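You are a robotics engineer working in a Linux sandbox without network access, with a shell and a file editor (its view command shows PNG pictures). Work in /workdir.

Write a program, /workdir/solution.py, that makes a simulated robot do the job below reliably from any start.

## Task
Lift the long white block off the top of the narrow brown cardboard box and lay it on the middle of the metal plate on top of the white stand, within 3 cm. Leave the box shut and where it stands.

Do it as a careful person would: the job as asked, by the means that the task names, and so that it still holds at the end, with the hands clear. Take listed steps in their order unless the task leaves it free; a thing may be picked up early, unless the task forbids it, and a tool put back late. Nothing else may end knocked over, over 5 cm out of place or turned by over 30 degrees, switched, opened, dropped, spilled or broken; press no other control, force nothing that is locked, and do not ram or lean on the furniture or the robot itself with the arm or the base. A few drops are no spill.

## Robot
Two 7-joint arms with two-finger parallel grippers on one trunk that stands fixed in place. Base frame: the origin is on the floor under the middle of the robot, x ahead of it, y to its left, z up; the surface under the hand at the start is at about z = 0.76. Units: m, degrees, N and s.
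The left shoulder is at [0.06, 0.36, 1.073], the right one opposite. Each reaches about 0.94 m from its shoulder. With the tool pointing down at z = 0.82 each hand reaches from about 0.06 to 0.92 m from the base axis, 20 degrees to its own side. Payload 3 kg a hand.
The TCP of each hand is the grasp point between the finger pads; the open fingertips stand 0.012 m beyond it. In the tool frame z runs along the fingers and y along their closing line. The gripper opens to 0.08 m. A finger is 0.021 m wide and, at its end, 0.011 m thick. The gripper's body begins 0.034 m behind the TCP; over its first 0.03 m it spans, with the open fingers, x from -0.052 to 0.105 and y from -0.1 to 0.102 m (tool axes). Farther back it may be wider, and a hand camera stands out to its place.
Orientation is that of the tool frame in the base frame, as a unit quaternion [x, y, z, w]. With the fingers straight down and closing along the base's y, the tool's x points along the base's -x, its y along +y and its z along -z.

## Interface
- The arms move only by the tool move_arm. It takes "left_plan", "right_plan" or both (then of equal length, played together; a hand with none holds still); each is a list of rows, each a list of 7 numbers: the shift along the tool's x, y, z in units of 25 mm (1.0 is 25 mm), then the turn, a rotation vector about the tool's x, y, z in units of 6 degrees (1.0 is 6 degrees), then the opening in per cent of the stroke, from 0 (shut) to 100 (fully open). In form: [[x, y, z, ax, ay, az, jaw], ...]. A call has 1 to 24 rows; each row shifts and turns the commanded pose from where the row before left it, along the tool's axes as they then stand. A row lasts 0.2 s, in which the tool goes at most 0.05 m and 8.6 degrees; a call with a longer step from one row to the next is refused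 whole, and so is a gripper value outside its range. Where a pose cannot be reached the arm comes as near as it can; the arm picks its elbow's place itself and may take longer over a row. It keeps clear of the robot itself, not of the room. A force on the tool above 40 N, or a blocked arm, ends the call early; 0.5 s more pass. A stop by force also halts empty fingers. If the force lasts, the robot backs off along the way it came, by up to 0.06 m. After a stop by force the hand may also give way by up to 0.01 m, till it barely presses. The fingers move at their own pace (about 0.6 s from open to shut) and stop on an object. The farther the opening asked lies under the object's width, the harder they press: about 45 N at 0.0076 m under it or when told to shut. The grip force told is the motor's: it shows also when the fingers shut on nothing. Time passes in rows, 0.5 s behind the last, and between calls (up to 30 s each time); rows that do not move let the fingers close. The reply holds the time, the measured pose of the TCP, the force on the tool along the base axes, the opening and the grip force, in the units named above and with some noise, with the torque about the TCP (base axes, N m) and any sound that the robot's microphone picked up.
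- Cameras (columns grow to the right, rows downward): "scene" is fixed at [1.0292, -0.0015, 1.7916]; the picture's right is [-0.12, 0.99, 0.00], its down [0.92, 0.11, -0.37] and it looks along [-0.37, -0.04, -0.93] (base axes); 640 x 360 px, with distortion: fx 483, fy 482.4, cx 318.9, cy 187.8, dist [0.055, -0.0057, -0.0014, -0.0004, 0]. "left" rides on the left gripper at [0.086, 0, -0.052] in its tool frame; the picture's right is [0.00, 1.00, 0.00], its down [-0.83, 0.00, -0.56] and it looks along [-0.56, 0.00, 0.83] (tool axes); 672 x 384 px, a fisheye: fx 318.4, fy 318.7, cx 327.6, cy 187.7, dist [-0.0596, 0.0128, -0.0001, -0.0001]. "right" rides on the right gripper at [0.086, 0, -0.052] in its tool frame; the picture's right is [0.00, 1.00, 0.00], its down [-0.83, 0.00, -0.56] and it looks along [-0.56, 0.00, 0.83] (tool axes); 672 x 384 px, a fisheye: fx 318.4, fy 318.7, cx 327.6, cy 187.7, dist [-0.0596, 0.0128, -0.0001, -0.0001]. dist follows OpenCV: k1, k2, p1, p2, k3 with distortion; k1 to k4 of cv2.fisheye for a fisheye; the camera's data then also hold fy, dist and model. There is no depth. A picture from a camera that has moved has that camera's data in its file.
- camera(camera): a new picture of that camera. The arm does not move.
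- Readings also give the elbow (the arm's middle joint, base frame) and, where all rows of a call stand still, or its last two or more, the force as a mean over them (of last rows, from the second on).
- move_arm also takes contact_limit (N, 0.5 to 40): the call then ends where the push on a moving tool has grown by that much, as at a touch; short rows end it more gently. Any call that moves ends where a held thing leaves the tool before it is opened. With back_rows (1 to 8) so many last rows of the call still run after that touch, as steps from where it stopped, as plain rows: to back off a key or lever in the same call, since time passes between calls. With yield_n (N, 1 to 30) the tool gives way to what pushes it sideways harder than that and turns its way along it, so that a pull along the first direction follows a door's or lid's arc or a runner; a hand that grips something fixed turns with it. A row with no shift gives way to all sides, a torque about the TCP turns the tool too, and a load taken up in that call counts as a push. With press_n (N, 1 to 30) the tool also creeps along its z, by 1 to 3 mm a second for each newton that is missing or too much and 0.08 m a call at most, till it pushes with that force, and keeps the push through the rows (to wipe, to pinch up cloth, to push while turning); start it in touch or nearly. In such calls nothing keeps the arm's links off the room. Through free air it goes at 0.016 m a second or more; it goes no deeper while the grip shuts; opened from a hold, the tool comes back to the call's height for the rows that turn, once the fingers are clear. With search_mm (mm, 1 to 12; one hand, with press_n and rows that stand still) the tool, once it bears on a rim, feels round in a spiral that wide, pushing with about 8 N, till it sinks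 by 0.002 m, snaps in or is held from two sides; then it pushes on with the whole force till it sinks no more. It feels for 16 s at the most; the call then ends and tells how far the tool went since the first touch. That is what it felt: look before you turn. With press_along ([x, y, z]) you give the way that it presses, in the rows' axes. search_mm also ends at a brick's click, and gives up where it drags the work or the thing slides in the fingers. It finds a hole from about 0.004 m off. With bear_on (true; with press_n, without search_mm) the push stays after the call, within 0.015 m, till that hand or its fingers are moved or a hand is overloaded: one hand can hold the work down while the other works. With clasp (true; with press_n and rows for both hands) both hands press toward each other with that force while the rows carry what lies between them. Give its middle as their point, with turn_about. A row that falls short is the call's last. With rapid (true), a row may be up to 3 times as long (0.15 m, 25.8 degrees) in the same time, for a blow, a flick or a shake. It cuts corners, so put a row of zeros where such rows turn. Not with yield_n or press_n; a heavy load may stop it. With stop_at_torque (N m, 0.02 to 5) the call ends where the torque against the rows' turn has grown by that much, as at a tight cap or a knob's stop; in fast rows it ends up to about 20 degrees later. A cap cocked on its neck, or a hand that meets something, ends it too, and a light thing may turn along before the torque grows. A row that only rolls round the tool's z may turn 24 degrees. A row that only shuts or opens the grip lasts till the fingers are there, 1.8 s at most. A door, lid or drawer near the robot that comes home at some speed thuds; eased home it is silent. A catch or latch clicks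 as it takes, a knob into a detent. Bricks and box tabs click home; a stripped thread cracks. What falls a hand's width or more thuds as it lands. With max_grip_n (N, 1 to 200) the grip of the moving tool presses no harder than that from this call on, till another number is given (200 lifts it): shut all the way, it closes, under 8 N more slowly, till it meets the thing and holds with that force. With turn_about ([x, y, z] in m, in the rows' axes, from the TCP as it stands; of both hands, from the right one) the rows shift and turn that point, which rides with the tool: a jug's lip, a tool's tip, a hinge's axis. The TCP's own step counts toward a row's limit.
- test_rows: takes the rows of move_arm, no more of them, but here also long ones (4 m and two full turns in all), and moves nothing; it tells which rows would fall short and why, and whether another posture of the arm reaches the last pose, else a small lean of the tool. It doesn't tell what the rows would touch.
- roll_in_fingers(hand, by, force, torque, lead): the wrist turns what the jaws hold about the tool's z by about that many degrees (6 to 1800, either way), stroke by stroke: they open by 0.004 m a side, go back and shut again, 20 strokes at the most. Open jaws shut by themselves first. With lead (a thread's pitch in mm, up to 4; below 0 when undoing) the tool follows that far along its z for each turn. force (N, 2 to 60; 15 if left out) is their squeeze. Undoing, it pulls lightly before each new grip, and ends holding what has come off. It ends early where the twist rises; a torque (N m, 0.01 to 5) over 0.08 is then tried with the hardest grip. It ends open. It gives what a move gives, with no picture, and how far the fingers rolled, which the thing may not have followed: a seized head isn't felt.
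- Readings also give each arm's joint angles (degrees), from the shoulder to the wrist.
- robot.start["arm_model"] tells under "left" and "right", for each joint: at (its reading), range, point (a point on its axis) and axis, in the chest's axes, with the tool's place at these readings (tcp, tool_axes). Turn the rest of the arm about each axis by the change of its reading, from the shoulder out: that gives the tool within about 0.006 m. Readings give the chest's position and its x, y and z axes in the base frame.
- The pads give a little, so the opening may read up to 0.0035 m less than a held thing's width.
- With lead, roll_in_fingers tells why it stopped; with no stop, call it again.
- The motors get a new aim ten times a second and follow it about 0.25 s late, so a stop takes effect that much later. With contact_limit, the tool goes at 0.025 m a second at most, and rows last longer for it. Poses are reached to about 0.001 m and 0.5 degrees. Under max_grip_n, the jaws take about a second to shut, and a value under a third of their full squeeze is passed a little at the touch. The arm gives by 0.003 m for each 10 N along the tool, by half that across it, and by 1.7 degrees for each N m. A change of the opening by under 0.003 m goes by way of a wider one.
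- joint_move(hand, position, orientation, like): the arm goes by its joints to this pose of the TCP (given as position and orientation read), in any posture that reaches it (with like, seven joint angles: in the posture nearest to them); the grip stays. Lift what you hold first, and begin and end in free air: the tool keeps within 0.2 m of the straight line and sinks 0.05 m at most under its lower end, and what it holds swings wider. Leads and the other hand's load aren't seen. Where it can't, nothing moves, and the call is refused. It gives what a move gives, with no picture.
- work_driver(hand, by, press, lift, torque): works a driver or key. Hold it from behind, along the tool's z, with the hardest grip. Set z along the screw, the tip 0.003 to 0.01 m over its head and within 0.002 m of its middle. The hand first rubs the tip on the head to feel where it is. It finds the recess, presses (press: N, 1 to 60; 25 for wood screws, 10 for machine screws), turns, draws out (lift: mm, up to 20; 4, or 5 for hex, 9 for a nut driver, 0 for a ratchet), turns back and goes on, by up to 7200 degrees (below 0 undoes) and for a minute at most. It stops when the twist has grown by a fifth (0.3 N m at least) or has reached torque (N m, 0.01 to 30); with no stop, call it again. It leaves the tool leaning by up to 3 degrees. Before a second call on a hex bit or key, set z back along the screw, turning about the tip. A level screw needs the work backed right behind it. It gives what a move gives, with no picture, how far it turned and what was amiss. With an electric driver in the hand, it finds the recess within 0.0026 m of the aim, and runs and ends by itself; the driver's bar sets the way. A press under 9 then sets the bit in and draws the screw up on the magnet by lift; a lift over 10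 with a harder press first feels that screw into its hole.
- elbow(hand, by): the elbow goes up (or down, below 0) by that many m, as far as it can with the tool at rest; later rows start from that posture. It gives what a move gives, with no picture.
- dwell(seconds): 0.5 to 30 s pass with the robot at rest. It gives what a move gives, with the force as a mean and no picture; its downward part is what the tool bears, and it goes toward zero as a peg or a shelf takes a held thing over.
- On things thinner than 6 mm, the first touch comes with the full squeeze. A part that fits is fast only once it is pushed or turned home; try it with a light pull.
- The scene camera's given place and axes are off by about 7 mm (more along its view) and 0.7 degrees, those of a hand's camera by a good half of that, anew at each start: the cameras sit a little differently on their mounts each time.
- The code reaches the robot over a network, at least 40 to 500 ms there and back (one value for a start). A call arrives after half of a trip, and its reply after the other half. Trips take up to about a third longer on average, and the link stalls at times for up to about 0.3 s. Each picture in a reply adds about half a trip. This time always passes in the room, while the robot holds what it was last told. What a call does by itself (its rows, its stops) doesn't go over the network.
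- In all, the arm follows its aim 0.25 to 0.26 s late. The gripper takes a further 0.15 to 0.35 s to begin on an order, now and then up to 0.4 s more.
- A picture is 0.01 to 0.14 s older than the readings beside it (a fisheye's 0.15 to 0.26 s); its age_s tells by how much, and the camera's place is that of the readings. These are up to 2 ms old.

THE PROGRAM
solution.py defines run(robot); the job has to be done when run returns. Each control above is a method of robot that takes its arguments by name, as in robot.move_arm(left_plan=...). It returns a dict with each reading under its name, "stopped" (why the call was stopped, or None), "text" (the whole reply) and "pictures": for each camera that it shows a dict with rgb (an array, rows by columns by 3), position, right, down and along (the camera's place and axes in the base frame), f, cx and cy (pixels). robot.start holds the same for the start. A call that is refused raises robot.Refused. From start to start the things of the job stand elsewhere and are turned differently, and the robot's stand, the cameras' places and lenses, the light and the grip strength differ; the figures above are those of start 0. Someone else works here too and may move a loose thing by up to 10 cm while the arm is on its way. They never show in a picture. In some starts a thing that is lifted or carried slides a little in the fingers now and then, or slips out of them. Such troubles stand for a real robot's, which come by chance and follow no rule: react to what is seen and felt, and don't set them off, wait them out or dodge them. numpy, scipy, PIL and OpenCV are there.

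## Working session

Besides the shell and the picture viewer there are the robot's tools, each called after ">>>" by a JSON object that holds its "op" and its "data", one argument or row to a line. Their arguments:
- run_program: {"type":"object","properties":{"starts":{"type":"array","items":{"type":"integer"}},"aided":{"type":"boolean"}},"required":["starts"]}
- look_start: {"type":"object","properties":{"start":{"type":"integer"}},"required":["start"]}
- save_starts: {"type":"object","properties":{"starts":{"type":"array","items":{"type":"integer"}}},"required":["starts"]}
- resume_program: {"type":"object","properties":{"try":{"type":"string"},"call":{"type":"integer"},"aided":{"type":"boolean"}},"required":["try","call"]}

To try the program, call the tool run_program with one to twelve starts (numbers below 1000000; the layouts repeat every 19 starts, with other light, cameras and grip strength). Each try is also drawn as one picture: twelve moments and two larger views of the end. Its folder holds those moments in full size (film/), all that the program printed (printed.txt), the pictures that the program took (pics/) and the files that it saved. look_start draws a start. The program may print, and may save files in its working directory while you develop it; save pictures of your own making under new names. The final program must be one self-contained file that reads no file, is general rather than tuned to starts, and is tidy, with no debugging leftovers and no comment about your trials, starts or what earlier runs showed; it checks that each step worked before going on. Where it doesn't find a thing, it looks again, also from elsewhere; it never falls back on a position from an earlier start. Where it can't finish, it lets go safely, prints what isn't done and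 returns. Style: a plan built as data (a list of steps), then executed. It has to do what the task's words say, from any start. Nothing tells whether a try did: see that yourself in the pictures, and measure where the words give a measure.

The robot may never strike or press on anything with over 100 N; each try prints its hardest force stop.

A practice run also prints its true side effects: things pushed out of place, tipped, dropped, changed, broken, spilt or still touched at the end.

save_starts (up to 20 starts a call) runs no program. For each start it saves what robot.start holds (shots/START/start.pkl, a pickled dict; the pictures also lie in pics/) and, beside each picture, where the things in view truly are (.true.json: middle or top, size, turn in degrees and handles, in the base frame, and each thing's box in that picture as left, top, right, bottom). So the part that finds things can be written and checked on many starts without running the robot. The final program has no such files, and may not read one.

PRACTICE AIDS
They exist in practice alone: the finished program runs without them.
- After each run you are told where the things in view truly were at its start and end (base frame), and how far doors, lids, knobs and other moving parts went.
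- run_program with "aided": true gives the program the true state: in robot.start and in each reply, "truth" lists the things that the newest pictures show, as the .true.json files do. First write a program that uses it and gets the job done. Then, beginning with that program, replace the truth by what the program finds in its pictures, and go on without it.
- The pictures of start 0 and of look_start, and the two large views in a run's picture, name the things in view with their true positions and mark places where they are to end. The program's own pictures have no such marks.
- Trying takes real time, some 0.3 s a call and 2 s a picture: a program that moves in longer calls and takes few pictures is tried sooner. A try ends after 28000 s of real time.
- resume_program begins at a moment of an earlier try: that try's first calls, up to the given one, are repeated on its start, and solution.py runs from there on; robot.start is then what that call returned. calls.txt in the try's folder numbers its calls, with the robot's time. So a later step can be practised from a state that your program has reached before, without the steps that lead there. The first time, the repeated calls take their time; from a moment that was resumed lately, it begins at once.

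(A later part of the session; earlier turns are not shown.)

>>> {"op": "run_program", "data": {
  "starts": [4010,4011,4012,4013,4014,4015,4016,4017,4018]
}}

```text
start 4010: the program ran to its end; ended at 270 s after 103 calls; force stops 0; side effects: none; picture: runs/049_start4010/film.png
truly, at the start (base frame, m): white block middle [0.615, 0.084, 0.883]; mounting plate top [0.9, -0.09, 0.928], turned -90.0 degrees; cardboard box lid middle [0.661, 0.105, 0.874], turned to -0.0 degrees (shut 0.0, open 150.0); yellow sticky flag middle [0.599, -0.119, 0.779], turned 178.0 degrees; black board middle [0.634, -0.127, 0.768], turned -92.0 degrees; yellow sticky flag middle [0.535, -0.102, 0.777], turned 85.0 degrees; yellow sticky flag middle [0.574, -0.368, 0.76], turned 138.0 degrees; small screwdriver middle [0.613, -0.444, 0.767], turned -53.0 degrees; cardboard box middle [0.657, 0.105, 0.816], turned -93.0 degrees
truly, at the end (base frame, m): white block middle [0.898, -0.102, 0.936]; mounting plate top [0.9, -0.09, 0.928], turned -90.0 degrees; yellow sticky flag middle [0.599, -0.119, 0.779], turned 178.0 degrees; yellow sticky flag middle [0.535, -0.102, 0.777], turned 85.0 degrees; black board middle [0.634, -0.127, 0.768], turned -92.0 degrees; yellow sticky flag middle [0.574, -0.368, 0.76], turned 138.0 degrees; small screwdriver middle [0.613, -0.444, 0.767], turned -53.0 degrees; control box power switch middle [0.802, -0.137, 0.796], turned to 9.0 degrees (shut -9.0, open 9.0); flat usb plug middle [0.516, 0.406, 0.764], turned -5.0 degrees; clear button middle [0.802, -0.112, 0.796], slid to -0.0 (shut 0.0, open 0.002)
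truly, parts that move: cardboard box lid turns from 0 (shut) to 150 (open) degrees: -0 at the start, -0 to -0 on the way, -0 at the end; self test button slides from 0 (shut) to 2 (open) mm: -0 at the start, -0 to -0 on the way, -0 at the end; home button slides from 0 (shut) to 2 (open) mm: -0 at the start, -0 to -0 on the way, -0 at the end; clear button slides from 0 (shut) to 2 (open) mm: -0 at the start, -0 to -0 on the way, -0 at the end; control box power switch turns from -9 (shut) to 9 (open) degrees: 9 at the start, 9 to 9 on the way, 9 at the end
Could not lift the block: stopped in row 5 (right hand): the held thing left the tool; the commanded pose is now the measured one.
Could not grip the block: the fingers shut on no block.
The block lies 1.5 cm from the plate's middle.
Done.

start 4011: the program ran to its end; ended at 60 s after 33 calls; force stops 0; side effects: none; picture: runs/049_start4011/film.png
truly, at the start (base frame, m): white block middle [0.618, 0.079, 0.883]; mounting plate top [0.9, -0.14, 0.928], turned -90.0 degrees; cardboard box lid middle [0.661, 0.055, 0.874], turned to -0.0 degrees (shut 0.0, open 150.0); cardboard box middle [0.657, 0.055, 0.816], turned -93.0 degrees; yellow sticky flag middle [0.574, -0.418, 0.76], turned 138.0 degrees; yellow sticky flag middle [0.599, -0.169, 0.779], turned 178.0 degrees; black board middle [0.634, -0.177, 0.768], turned -92.0 degrees; yellow sticky flag middle [0.535, -0.152, 0.777], turned 85.0 degrees; small screwdriver middle [0.613, -0.494, 0.767], turned -53.0 degrees; usb lead middle [0.666, 0.204, 0.764]; flat usb plug middle [0.516, 0.356, 0.764], turned -5.0 degrees; driver bit middle [0.679, -0.499, 0.763], turned -88.0 degrees; control box power switch middle [0.802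, -0.187, 0.796], turned to 9.0 degrees (shut -9.0, open 9.0); yellow jar lid middle [0.761, -0.594, 0.844], turned -90.0 degrees
truly, at the end (base frame, m): white block middle [0.895, -0.139, 0.936]; mounting plate top [0.9, -0.14, 0.928], turned -90.0 degrees; yellow sticky flag middle [0.599, -0.169, 0.779], turned 178.0 degrees; yellow sticky flag middle [0.535, -0.152, 0.777], turned 85.0 degrees; black board middle [0.634, -0.177, 0.768], turned -92.0 degrees; cardboard box lid middle [0.661, 0.055, 0.874], turned to -0.0 degrees (shut 0.0, open 150.0); yellow sticky flag middle [0.574, -0.418, 0.76], turned 138.0 degrees; control box power switch middle [0.802, -0.187, 0.796], turned to 9.0 degrees (shut -9.0, open 9.0); clear button middle [0.802, -0.162, 0.796], slid to -0.0 (shut 0.0, open 0.002); home button middle [0.802, -0.14, 0.797], slid to -0.0 (shut 0.0, open 0.002); self test button middle [0.802, -0.116, 0.798], slid to -0.0 (shut 0.0, open 0.002)
truly, parts that move: cardboard box lid turns from 0 (shut) to 150 (open) degrees: -0 at the start, -0 to -0 on the way, -0 at the end; control box power switch turns from -9 (shut) to 9 (open) degrees: 9 at the start, 9 to 9 on the way, 9 at the end; self test button slides from 0 (shut) to 2 (open) mm: -0 at the start, -0 to -0 on the way, -0 at the end; home button slides from 0 (shut) to 2 (open) mm: -0 at the start, -0 to -0 on the way, -0 at the end; clear button slides from 0 (shut) to 2 (open) mm: -0 at the start, -0 to -0 on the way, -0 at the end
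The block lies 0.1 cm from the plate's middle.
Done.

start 4012: the program ran to its end; ended at 65 s after 33 calls; force stops 0; side effects: none; picture: runs/049_start4012/film.png
truly, at the start (base frame, m): white block middle [0.711, 0.048, 0.883]; mounting plate top [0.95, -0.14, 0.928], turned -90.0 degrees; cardboard box lid middle [0.711, 0.054, 0.874], turned to -0.0 degrees (shut 0.0, open 150.0); cardboard box middle [0.707, 0.055, 0.816], turned -93.0 degrees; yellow sticky flag middle [0.585, -0.152, 0.777], turned 85.0 degrees; yellow sticky flag middle [0.649, -0.169, 0.779], turned 178.0 degrees; usb lead middle [0.716, 0.204, 0.764]
truly, at the end (base frame, m): white block middle [0.946, -0.14, 0.936]; mounting plate top [0.95, -0.14, 0.928], turned -90.0 degrees; yellow sticky flag middle [0.585, -0.152, 0.777], turned 85.0 degrees; yellow sticky flag middle [0.649, -0.169, 0.779], turned 178.0 degrees; black board middle [0.684, -0.177, 0.768], turned -92.0 degrees; cardboard box lid middle [0.711, 0.054, 0.874], turned to -0.0 degrees (shut 0.0, open 150.0); yellow sticky flag middle [0.624, -0.418, 0.76], turned 138.0 degrees
truly, parts that move: cardboard box lid turns from 0 (shut) to 150 (open) degrees: -0 at the start, -0 to -0 on the way, -0 at the end; home button slides from 0 (shut) to 2 (open) mm: -0 at the start, -0 to -0 on the way, -0 at the end; control box power switch turns from -9 (shut) to 9 (open) degrees: 9 at the start, 9 to 9 on the way, 9 at the end; self test button slides from 0 (shut) to 2 (open) mm: -0 at the start, -0 to -0 on the way, -0 at the end; clear button slides from 0 (shut) to 2 (open) mm: -0 at the start, -0 to -0 on the way, -0 at the end
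The block lies 0.1 cm from the plate's middle.
Done.

start 4013: the program ran to its end; ended at 52 s after 32 calls; force stops 0; side effects: none; picture: runs/049_start4013/film.png
truly, at the start (base frame, m): white block middle [0.627, -0.016, 0.883]; mounting plate top [0.9, -0.19, 0.928], turned -90.0 degrees; cardboard box lid middle [0.661, 0.005, 0.874], turned to -0.0 degrees (shut 0.0, open 150.0); yellow sticky flag middle [0.535, -0.202, 0.777], turned 85.0 degrees; cardboard box middle [0.657, 0.005, 0.816], turned -93.0 degrees; yellow sticky flag middle [0.599, -0.219, 0.779], turned 178.0 degrees; usb lead middle [0.666, 0.154, 0.764]; black board middle [0.634, -0.227, 0.768], turned -92.0 degrees; data plug middle [0.612, 0.305, 0.764], turned 30.0 degrees; flat usb plug middle [0.516, 0.306, 0.764], turned -5.0 degrees; data lead middle [0.767, 0.092, 0.766]
truly, at the end (base frame, m): white block middle [0.896, -0.188, 0.936]; mounting plate top [0.9, -0.19, 0.928], turned -90.0 degrees; yellow sticky flag middle [0.599, -0.219, 0.779], turned 178.0 degrees; yellow sticky flag middle [0.535, -0.202, 0.777], turned 85.0 degrees; cardboard box lid middle [0.661, 0.005, 0.874], turned to -0.0 degrees (shut 0.0, open 150.0); black board middle [0.634, -0.227, 0.768], turned -92.0 degrees; control box power switch middle [0.802, -0.237, 0.796], turned to 9.0 degrees (shut -9.0, open 9.0); clear button middle [0.802, -0.212, 0.796], slid to -0.0 (shut 0.0, open 0.002); home button middle [0.802, -0.19, 0.797], slid to -0.0 (shut 0.0, open 0.002); cardboard box middle [0.657, 0.005, 0.816], turned -93.0 degrees; self test button middle [0.802, -0.166, 0.798], slid to -0.0 (shut 0.0, open 0.002)
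truly, parts that move: cardboard box lid turns from 0 (shut) to 150 (open) degrees: -0 at the start, -0 to -0 on the way, -0 at the end; self test button slides from 0 (shut) to 2 (open) mm: -0 at the start, -0 to -0 on the way, -0 at the end; home button slides from 0 (shut) to 2 (open) mm: -0 at the start, -0 to -0 on the way, -0 at the end; clear button slides from 0 (shut) to 2 (open) mm: -0 at the start, -0 to -0 on the way, -0 at the end; control box power switch turns from -9 (shut) to 9 (open) degrees: 9 at the start, 9 to 9 on the way, 9 at the end
The block lies 0.2 cm from the plate's middle.
Done.

start 4014: the program ran to its end; ended at 57 s after 33 calls; force stops 0; side effects: none; picture: runs/049_start4014/film.png
truly, at the start (base frame, m): white block middle [0.674, 0.002, 0.883]; mounting plate top [0.9, -0.19, 0.928], turned -90.0 degrees; cardboard box lid middle [0.661, 0.005, 0.874], turned to -0.0 degrees (shut 0.0, open 150.0); cardboard box middle [0.657, 0.005, 0.816], turned -93.0 degrees; usb lead middle [0.666, 0.154, 0.764]; yellow sticky flag middle [0.535, -0.202, 0.777], turned 85.0 degrees; flat usb plug middle [0.516, 0.306, 0.764], turned -5.0 degrees; yellow sticky flag middle [0.599, -0.219, 0.779], turned 178.0 degrees; data plug middle [0.612, 0.305, 0.764], turned 30.0 degrees; black board middle [0.634, -0.227, 0.768], turned -92.0 degrees; data lead middle [0.767, 0.092, 0.766]
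truly, at the end (base frame, m): white block middle [0.895, -0.191, 0.936]; mounting plate top [0.9, -0.19, 0.928], turned -90.0 degrees; yellow sticky flag middle [0.599, -0.219, 0.779], turned 178.0 degrees; yellow sticky flag middle [0.535, -0.202, 0.777], turned 85.0 degrees; cardboard box lid middle [0.661, 0.005, 0.874], turned to -0.0 degrees (shut 0.0, open 150.0); black board middle [0.634, -0.227, 0.768], turned -92.0 degrees; control box power switch middle [0.802, -0.237, 0.796], turned to 9.0 degrees (shut -9.0, open 9.0); clear button middle [0.802, -0.212, 0.796], slid to -0.0 (shut 0.0, open 0.002); home button middle [0.802, -0.19, 0.797], slid to -0.0 (shut 0.0, open 0.002); cardboard box middle [0.657, 0.005, 0.816], turned -93.0 degrees; self test button middle [0.802, -0.166, 0.798], slid to -0.0 (shut 0.0, open 0.002)
truly, parts that move: cardboard box lid turns from 0 (shut) to 150 (open) degrees: -0 at the start, -0 to -0 on the way, -0 at the end; control box power switch turns from -9 (shut) to 9 (open) degrees: 9 at the start, 9 to 9 on the way, 9 at the end; self test button slides from 0 (shut) to 2 (open) mm: -0 at the start, -0 to -0 on the way, -0 at the end; home button slides from 0 (shut) to 2 (open) mm: -0 at the start, -0 to -0 on the way, -0 at the end; clear button slides from 0 (shut) to 2 (open) mm: -0 at the start, -0 to -0 on the way, -0 at the end
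The block lies 0.1 cm from the plate's middle.
Done.

start 4015: the program ran to its end; ended at 58 s after 33 calls; force stops 0; side effects: none; picture: runs/049_start4015/film.png
truly, at the start (base frame, m): white block middle [0.657, 0.023, 0.883]; mounting plate top [0.9, -0.19, 0.928], turned -90.0 degrees; cardboard box lid middle [0.661, 0.005, 0.874], turned to -0.0 degrees (shut 0.0, open 150.0); yellow sticky flag middle [0.599, -0.219, 0.779], turned 178.0 degrees; yellow sticky flag middle [0.535, -0.202, 0.777], turned 85.0 degrees; usb lead middle [0.666, 0.154, 0.764]; cardboard box middle [0.657, 0.005, 0.816], turned -93.0 degrees; black board middle [0.634, -0.226, 0.768], turned -92.0 degrees; data plug middle [0.612, 0.306, 0.764], turned 30.0 degrees; flat usb plug middle [0.516, 0.306, 0.764], turned -5.0 degrees; yellow sticky flag middle [0.574, -0.468, 0.76], turned 138.0 degrees; jog button middle [0.68, 0.42, 0.803], slid to -0.0 (shut 0.0, open 0.003); data lead middle [0.767, 0.093, 0.766]; red stop knob middle [0.742, 0.42, 0.819], slid to 0.0 (shut 0.0, open 0.007); control box power switch middle [0.802, -0.236, 0.796], turned to 9.0 degrees (shut -9.0, open 9.0); jog pendant middle [0.71, 0.42, 0.78], turned -90.0 degrees
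truly, at the end (base frame, m): white block middle [0.895, -0.193, 0.936]; mounting plate top [0.9, -0.19, 0.928], turned -90.0 degrees; yellow sticky flag middle [0.599, -0.219, 0.779], turned 178.0 degrees; yellow sticky flag middle [0.535, -0.202, 0.777], turned 85.0 degrees; cardboard box lid middle [0.661, 0.005, 0.874], turned to -0.0 degrees (shut 0.0, open 150.0); black board middle [0.634, -0.226, 0.768], turned -92.0 degrees; control box power switch middle [0.802, -0.236, 0.796], turned to 9.0 degrees (shut -9.0, open 9.0); clear button middle [0.802, -0.212, 0.796], slid to -0.0 (shut 0.0, open 0.002); home button middle [0.802, -0.19, 0.797], slid to -0.0 (shut 0.0, open 0.002); cardboard box middle [0.657, 0.005, 0.816], turned -93.0 degrees; self test button middle [0.802, -0.166, 0.798], slid to -0.0 (shut 0.0, open 0.002)
truly, parts that move: cardboard box lid turns from 0 (shut) to 150 (open) degrees: -0 at the start, -0 to -0 on the way, -0 at the end; jog button slides from 0 (shut) to 3 (open) mm: -0 at the start, -0 to -0 on the way, -0 at the end; red stop knob slides from 0 (shut) to 7 (open) mm: 0 at the start, 0 to 0 on the way, 0 at the end; control box power switch turns from -9 (shut) to 9 (open) degrees: 9 at the start, 9 to 9 on the way, 9 at the end; self test button slides from 0 (shut) to 2 (open) mm: -0 at the start, -0 to -0 on the way, -0 at the end; home button slides from 0 (shut) to 2 (open) mm: -0 at the start, -0 to -0 on the way, -0 at the end; clear button slides from 0 (shut) to 2 (open) mm: -0 at the start, -0 to -0 on the way, -0 at the end
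The block lies 0.5 cm from the plate's middle.
Done.

start 4016: the program ran to its end; ended at 55 s after 33 calls; force stops 0; side effects: none; picture: runs/049_start4016/film.png
truly, at the start (base frame, m): white block middle [0.707, 0.034, 0.883]; mounting plate top [0.9, -0.14, 0.928], turned -90.0 degrees; cardboard box lid middle [0.661, 0.055, 0.874], turned to -0.0 degrees (shut 0.0, open 150.0); cardboard box middle [0.657, 0.055, 0.816], turned -93.0 degrees; flat usb plug middle [0.516, 0.356, 0.764], turned -5.0 degrees; usb lead middle [0.666, 0.204, 0.764]; data plug middle [0.612, 0.356, 0.764], turned 30.0 degrees; yellow sticky flag middle [0.599, -0.169, 0.779], turned 178.0 degrees; yellow sticky flag middle [0.535, -0.152, 0.777], turned 85.0 degrees; black board middle [0.634, -0.176, 0.768], turned -92.0 degrees
truly, at the end (base frame, m): white block middle [0.894, -0.141, 0.936]; mounting plate top [0.9, -0.14, 0.928], turned -90.0 degrees; yellow sticky flag middle [0.599, -0.169, 0.779], turned 178.0 degrees; yellow sticky flag middle [0.535, -0.152, 0.777], turned 85.0 degrees; black board middle [0.634, -0.176, 0.768], turned -92.0 degrees; cardboard box lid middle [0.661, 0.055, 0.874], turned to -0.0 degrees (shut 0.0, open 150.0); yellow sticky flag middle [0.574, -0.418, 0.76], turned 138.0 degrees; control box power switch middle [0.802, -0.186, 0.796], turned to 9.0 degrees (shut -9.0, open 9.0); clear button middle [0.802, -0.162, 0.796], slid to -0.0 (shut 0.0, open 0.002); home button middle [0.802, -0.14, 0.797], slid to -0.0 (shut 0.0, open 0.002); self test button middle [0.802, -0.116, 0.798], slid to -0.0 (shut 0.0, open 0.002)
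truly, parts that move: cardboard box lid turns from 0 (shut) to 150 (open) degrees: -0 at the start, -0 to -0 on the way, -0 at the end; control box power switch turns from -9 (shut) to 9 (open) degrees: 9 at the start, 9 to 9 on the way, 9 at the end; self test button slides from 0 (shut) to 2 (open) mm: -0 at the start, -0 to -0 on the way, -0 at the end; home button slides from 0 (shut) to 2 (open) mm: -0 at the start, -0 to -0 on the way, -0 at the end; clear button slides from 0 (shut) to 2 (open) mm: -0 at the start, -0 to -0 on the way, -0 at the end
The block lies 0.2 cm from the plate's middle.
Done.

start 4017: the program ran to its end; ended at 155 s after 89 calls; force stops 0; side effects: none; picture: runs/049_start4017/film.png
truly, at the start (base frame, m): white block middle [0.676, 0.085, 0.883]; mounting plate top [0.9, -0.09, 0.928], turned -90.0 degrees; cardboard box lid middle [0.661, 0.105, 0.874], turned to -0.0 degrees (shut 0.0, open 150.0); flat usb plug middle [0.516, 0.406, 0.764], turned -5.0 degrees; cardboard box middle [0.657, 0.105, 0.816], turned -93.0 degrees; usb lead middle [0.666, 0.254, 0.764]; data plug middle [0.612, 0.406, 0.764], turned 30.0 degrees; yellow sticky flag middle [0.599, -0.119, 0.779], turned 178.0 degrees; yellow sticky flag middle [0.574, -0.368, 0.76], turned 138.0 degrees; yellow sticky flag middle [0.535, -0.102, 0.777], turned 85.0 degrees; black board middle [0.634, -0.126, 0.768], turned -92.0 degrees; small screwdriver middle [0.613, -0.444, 0.767], turned -53.0 degrees
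truly, at the end (base frame, m): white block middle [0.897, -0.091, 0.936]; mounting plate top [0.9, -0.09, 0.928], turned -90.0 degrees; yellow sticky flag middle [0.599, -0.119, 0.779], turned 178.0 degrees; yellow sticky flag middle [0.535, -0.102, 0.777], turned 85.0 degrees; black board middle [0.634, -0.126, 0.768], turned -92.0 degrees; yellow sticky flag middle [0.574, -0.368, 0.76], turned 138.0 degrees; small screwdriver middle [0.613, -0.444, 0.767], turned -53.0 degrees; control box power switch middle [0.802, -0.136, 0.796], turned to 9.0 degrees (shut -9.0, open 9.0); clear button middle [0.802, -0.112, 0.796], slid to -0.0 (shut 0.0, open 0.002)
truly, parts that move: cardboard box lid turns from 0 (shut) to 150 (open) degrees: -0 at the start, -0 to -0 on the way, -0 at the end; home button slides from 0 (shut) to 2 (open) mm: -0 at the start, -0 to -0 on the way, -0 at the end; clear button slides from 0 (shut) to 2 (open) mm: -0 at the start, -0 to -0 on the way, -0 at the end; control box power switch turns from -9 (shut) to 9 (open) degrees: 9 at the start, 9 to 9 on the way, 9 at the end; self test button slides from 0 (shut) to 2 (open) mm: -0 at the start, -0 to -0 on the way, -0 at the end
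Could not lift the block: the block has shifted in the fingers.
Could not lift the block: the block has shifted in the fingers.
The block lies 0.1 cm from the plate's middle.
Done.

start 4018: the program ran to its end; ended at 52 s after 33 calls; force stops 0; side effects: none; picture: runs/049_start4018/film.png
truly, at the start (base frame, m): white block middle [0.679, 0.002, 0.883]; mounting plate top [0.9, -0.19, 0.928], turned -90.0 degrees; yellow sticky flag middle [0.599, -0.219, 0.779], turned 178.0 degrees; yellow sticky flag middle [0.535, -0.202, 0.777], turned 85.0 degrees; black board middle [0.634, -0.226, 0.768], turned -92.0 degrees; yellow sticky flag middle [0.574, -0.468, 0.76], turned 138.0 degrees; cardboard box lid middle [0.661, 0.005, 0.874], turned to -0.0 degrees (shut 0.0, open 150.0); small screwdriver middle [0.613, -0.544, 0.767], turned -53.0 degrees; driver bit middle [0.679, -0.548, 0.763], turned -88.0 degrees; cardboard box middle [0.657, 0.005, 0.816], turned -93.0 degrees
truly, at the end (base frame, m): white block middle [0.899, -0.187, 0.936]; mounting plate top [0.9, -0.19, 0.928], turned -90.0 degrees; yellow sticky flag middle [0.599, -0.219, 0.779], turned 178.0 degrees; yellow sticky flag middle [0.535, -0.202, 0.777], turned 85.0 degrees; cardboard box lid middle [0.661, 0.005, 0.874], turned to -0.0 degrees (shut 0.0, open 150.0); black board middle [0.634, -0.226, 0.768], turned -92.0 degrees; control box power switch middle [0.802, -0.236, 0.796], turned to 9.0 degrees (shut -9.0, open 9.0); clear button middle [0.802, -0.212, 0.796], slid to -0.0 (shut 0.0, open 0.002); home button middle [0.802, -0.19, 0.797], slid to -0.0 (shut 0.0, open 0.002); cardboard box middle [0.657, 0.005, 0.816], turned -93.0 degrees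; self test button middle [0.802, -0.166, 0.798], slid to -0.0 (shut 0.0, open 0.002)
truly, parts that move: cardboard box lid turns from 0 (shut) to 150 (open) degrees: -0 at the start, -0 to -0 on the way, -0 at the end; control box power switch turns from -9 (shut) to 9 (open) degrees: 9 at the start, 9 to 9 on the way, 9 at the end; self test button slides from 0 (shut) to 2 (open) mm: -0 at the start, -0 to -0 on the way, -0 at the end; home button slides from 0 (shut) to 2 (open) mm: -0 at the start, -0 to -0 on the way, -0 at the end; clear button slides from 0 (shut) to 2 (open) mm: -0 at the start, -0 to -0 on the way, -0 at the end
The block lies 0.2 cm from the plate's middle.
Done.
```

View /workdir/runs/048_start4001/film.png

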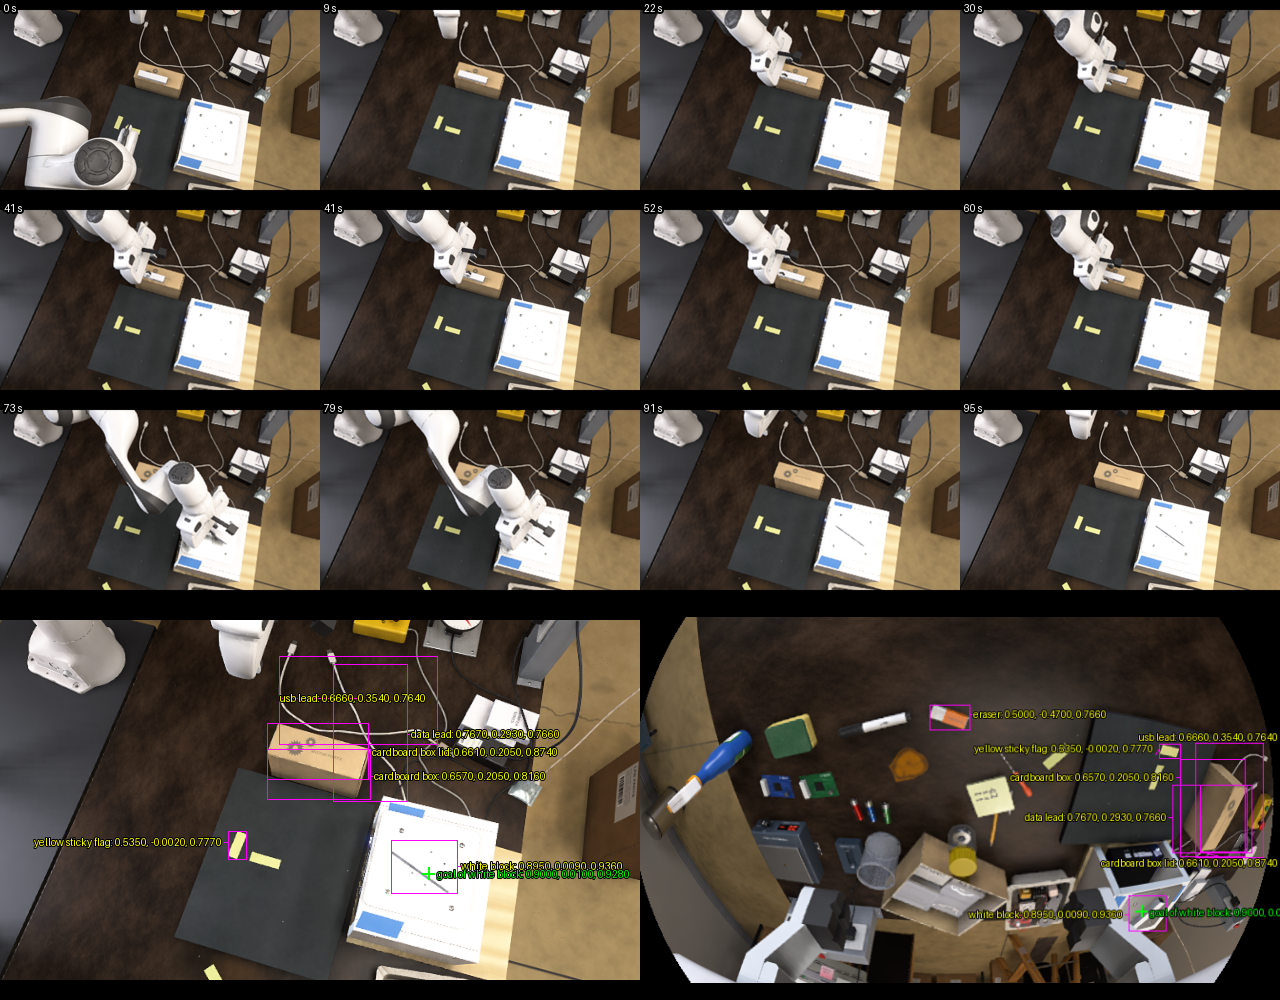

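View /workdir/runs/049_start4010/film.png

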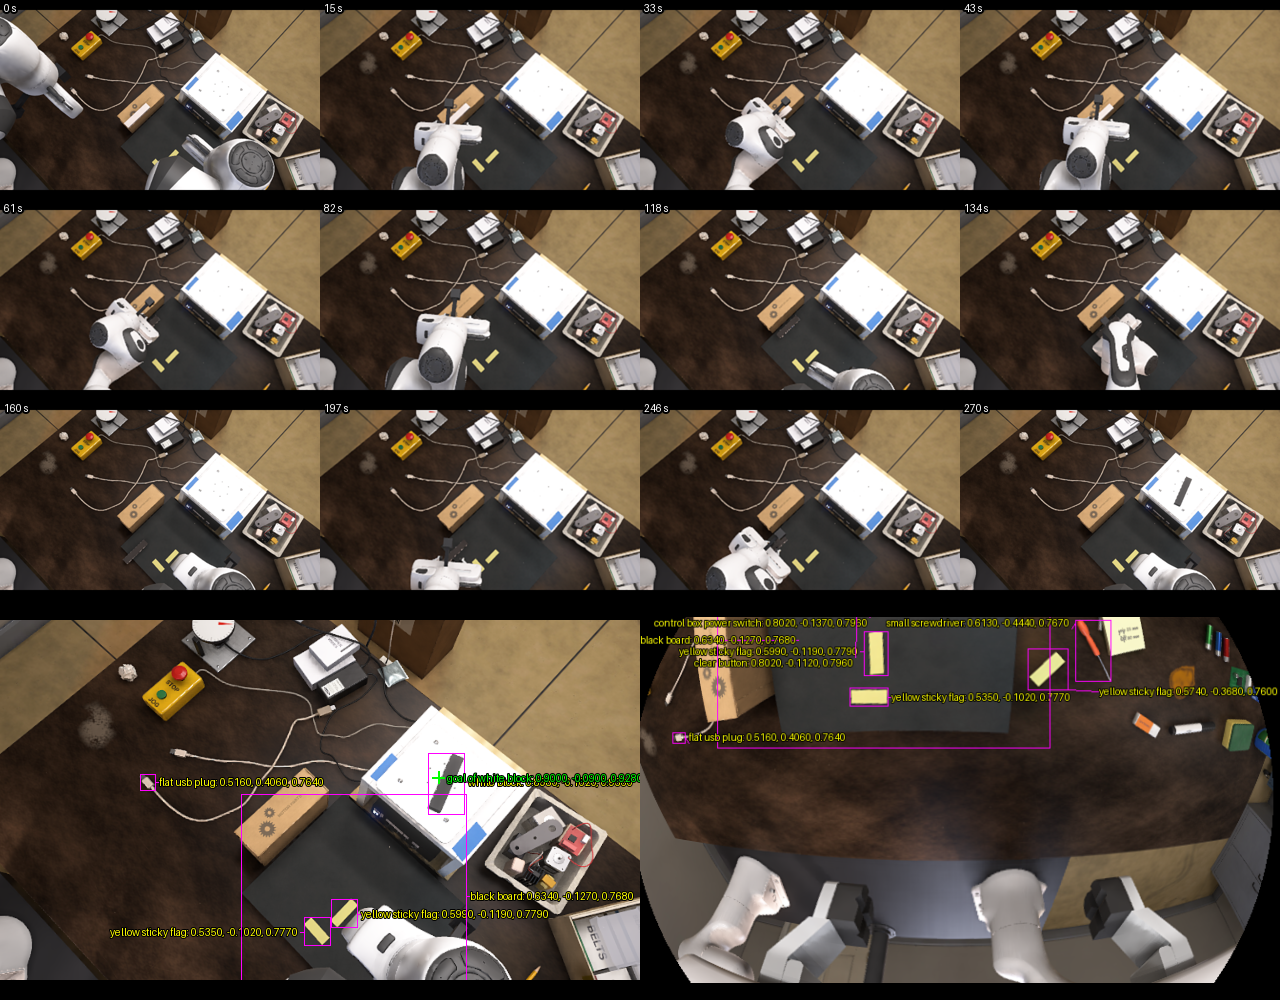

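```bash
cd /workdir && cmp solution.py final_v5.py && cmp solution.py runs/049_start4018/solution.py && cmp solution.py runs/048_start4000/solution.py && echo "solution.py is the tested file"; grep -nE "_log|inject|truth|open\(|imread|pickle" solution.py; grep -nE "^(import|from) " solution.py; wc -l solution.py; grep -H "Could not" runs/048_*/printed.txt runs/049_*/printed.txt | cut -c1-150
```

```text
solution.py is the tested file
9:from collections import namedtuple
10:from itertools import product
12:import cv2
13:import numpy as np
14:from scipy.spatial import cKDTree
15:from scipy.spatial.transform import Rotation
891 solution.py
runs/048_start4001/printed.txt:Could not lift the block: stopped in row 5 (left hand): the held thing left the tool; the commanded pose is now the mea
runs/049_start4010/printed.txt:Could not lift the block: stopped in row 5 (right hand): the held thing left the tool; the commanded pose is now the me
runs/049_start4010/printed.txt:Could not grip the block: the fingers shut on no block.
runs/049_start4017/printed.txt:Could not lift the block: the block has shifted in the fingers.
runs/049_start4017/printed.txt:Could not lift the block: the block has shifted in the fingers.
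```

```bash
cd /workdir && ls runs/049_start4010/pics/*.png | xargs -n1 basename | tr '\n' ' '; echo; sed -n 18,50p runs/049_start4010/calls.txt | tr '\n' ';'; echo; cat mm.py; python3 mm.py $(ls runs/049_start4010/pics/*_right.png | sed -n 4,9p)
```

```text
000_left.png 000_right.png 000_scene.png 007_right.png 011_right.png 016_right.png 028_scene.png 032_right.png 035_right.png 041_right.png 051_scene.png 055_right.png 059_right.png 063_right.png 087_scene.png 090_right.png 094_right.png 098_right.png 103_right.png 113_right.png 123_right.png 
18 30.8 s move_arm;19 32.9 s move_arm;20 35.0 s move_arm;21 36.2 s dwell;22 37.6 s move_arm;23 37.9 s camera;24 38.2 s test_rows;25 39.2 s move_arm;26 41.1 s move_arm;27 41.4 s camera;28 41.7 s test_rows;29 42.8 s move_arm;30 43.0 s camera;31 43.4 s test_rows;32 45.3 s move_arm;33 48.3 s move_arm;34 48.5 s camera;35 48.9 s test_rows;36 49.8 s move_arm;37 55.3 s move_arm;38 57.7 s move_arm;39 58.6 s move_arm;40 61.3 s move_arm;41 62.6 s move_arm;42 62.8 s camera;43 63.2 s test_rows;44 64.5 s move_arm;45 66.4 s move_arm;46 66.6 s camera;47 82.3 s test_rows;48 83.4 s move_arm;49 83.7 s camera;50 104.2 s test_rows;
import sys
from PIL import Image, ImageDraw
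fs=sys.argv[1:]
W,H=448,256; C=3 if len(fs)<=9 else 4
M=Image.new('RGB',(C*W,((len(fs)+C-1)//C)*H))
for i,f in enumerate(fs):
    im=Image.open(f).convert('RGB').resize((W,H))
    ImageDraw.Draw(im).text((5,5),f.replace('runs/','').replace('/pics/',' ')[:-4],fill=(255,255,0))
    M.paste(im,(i%C*W,i//C*H))
M.save('mm.png')
```

View /workdir/mm.png

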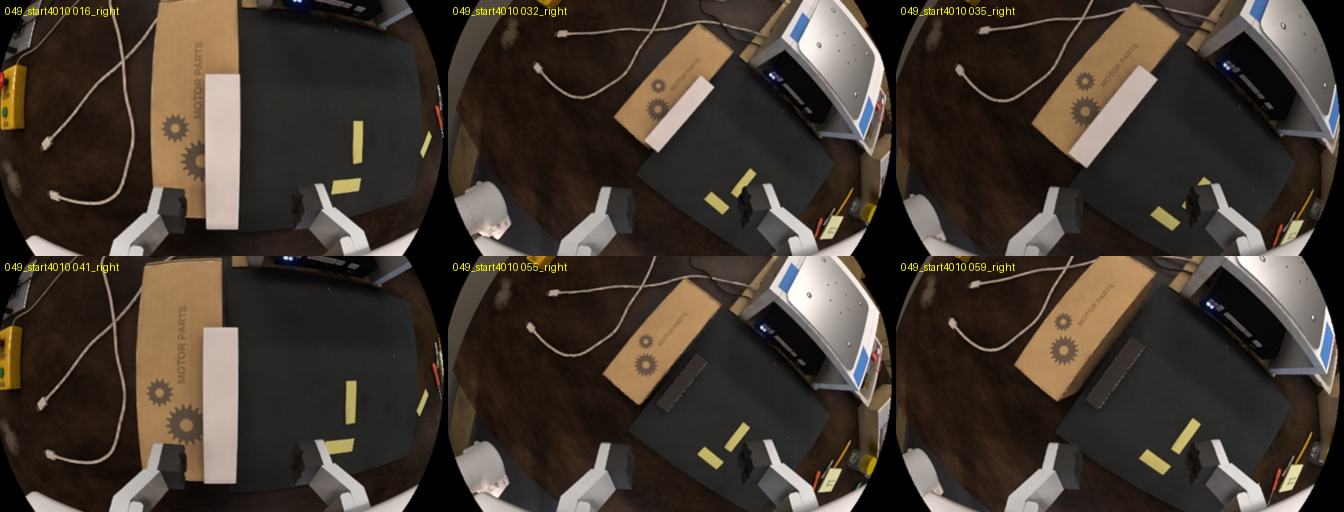

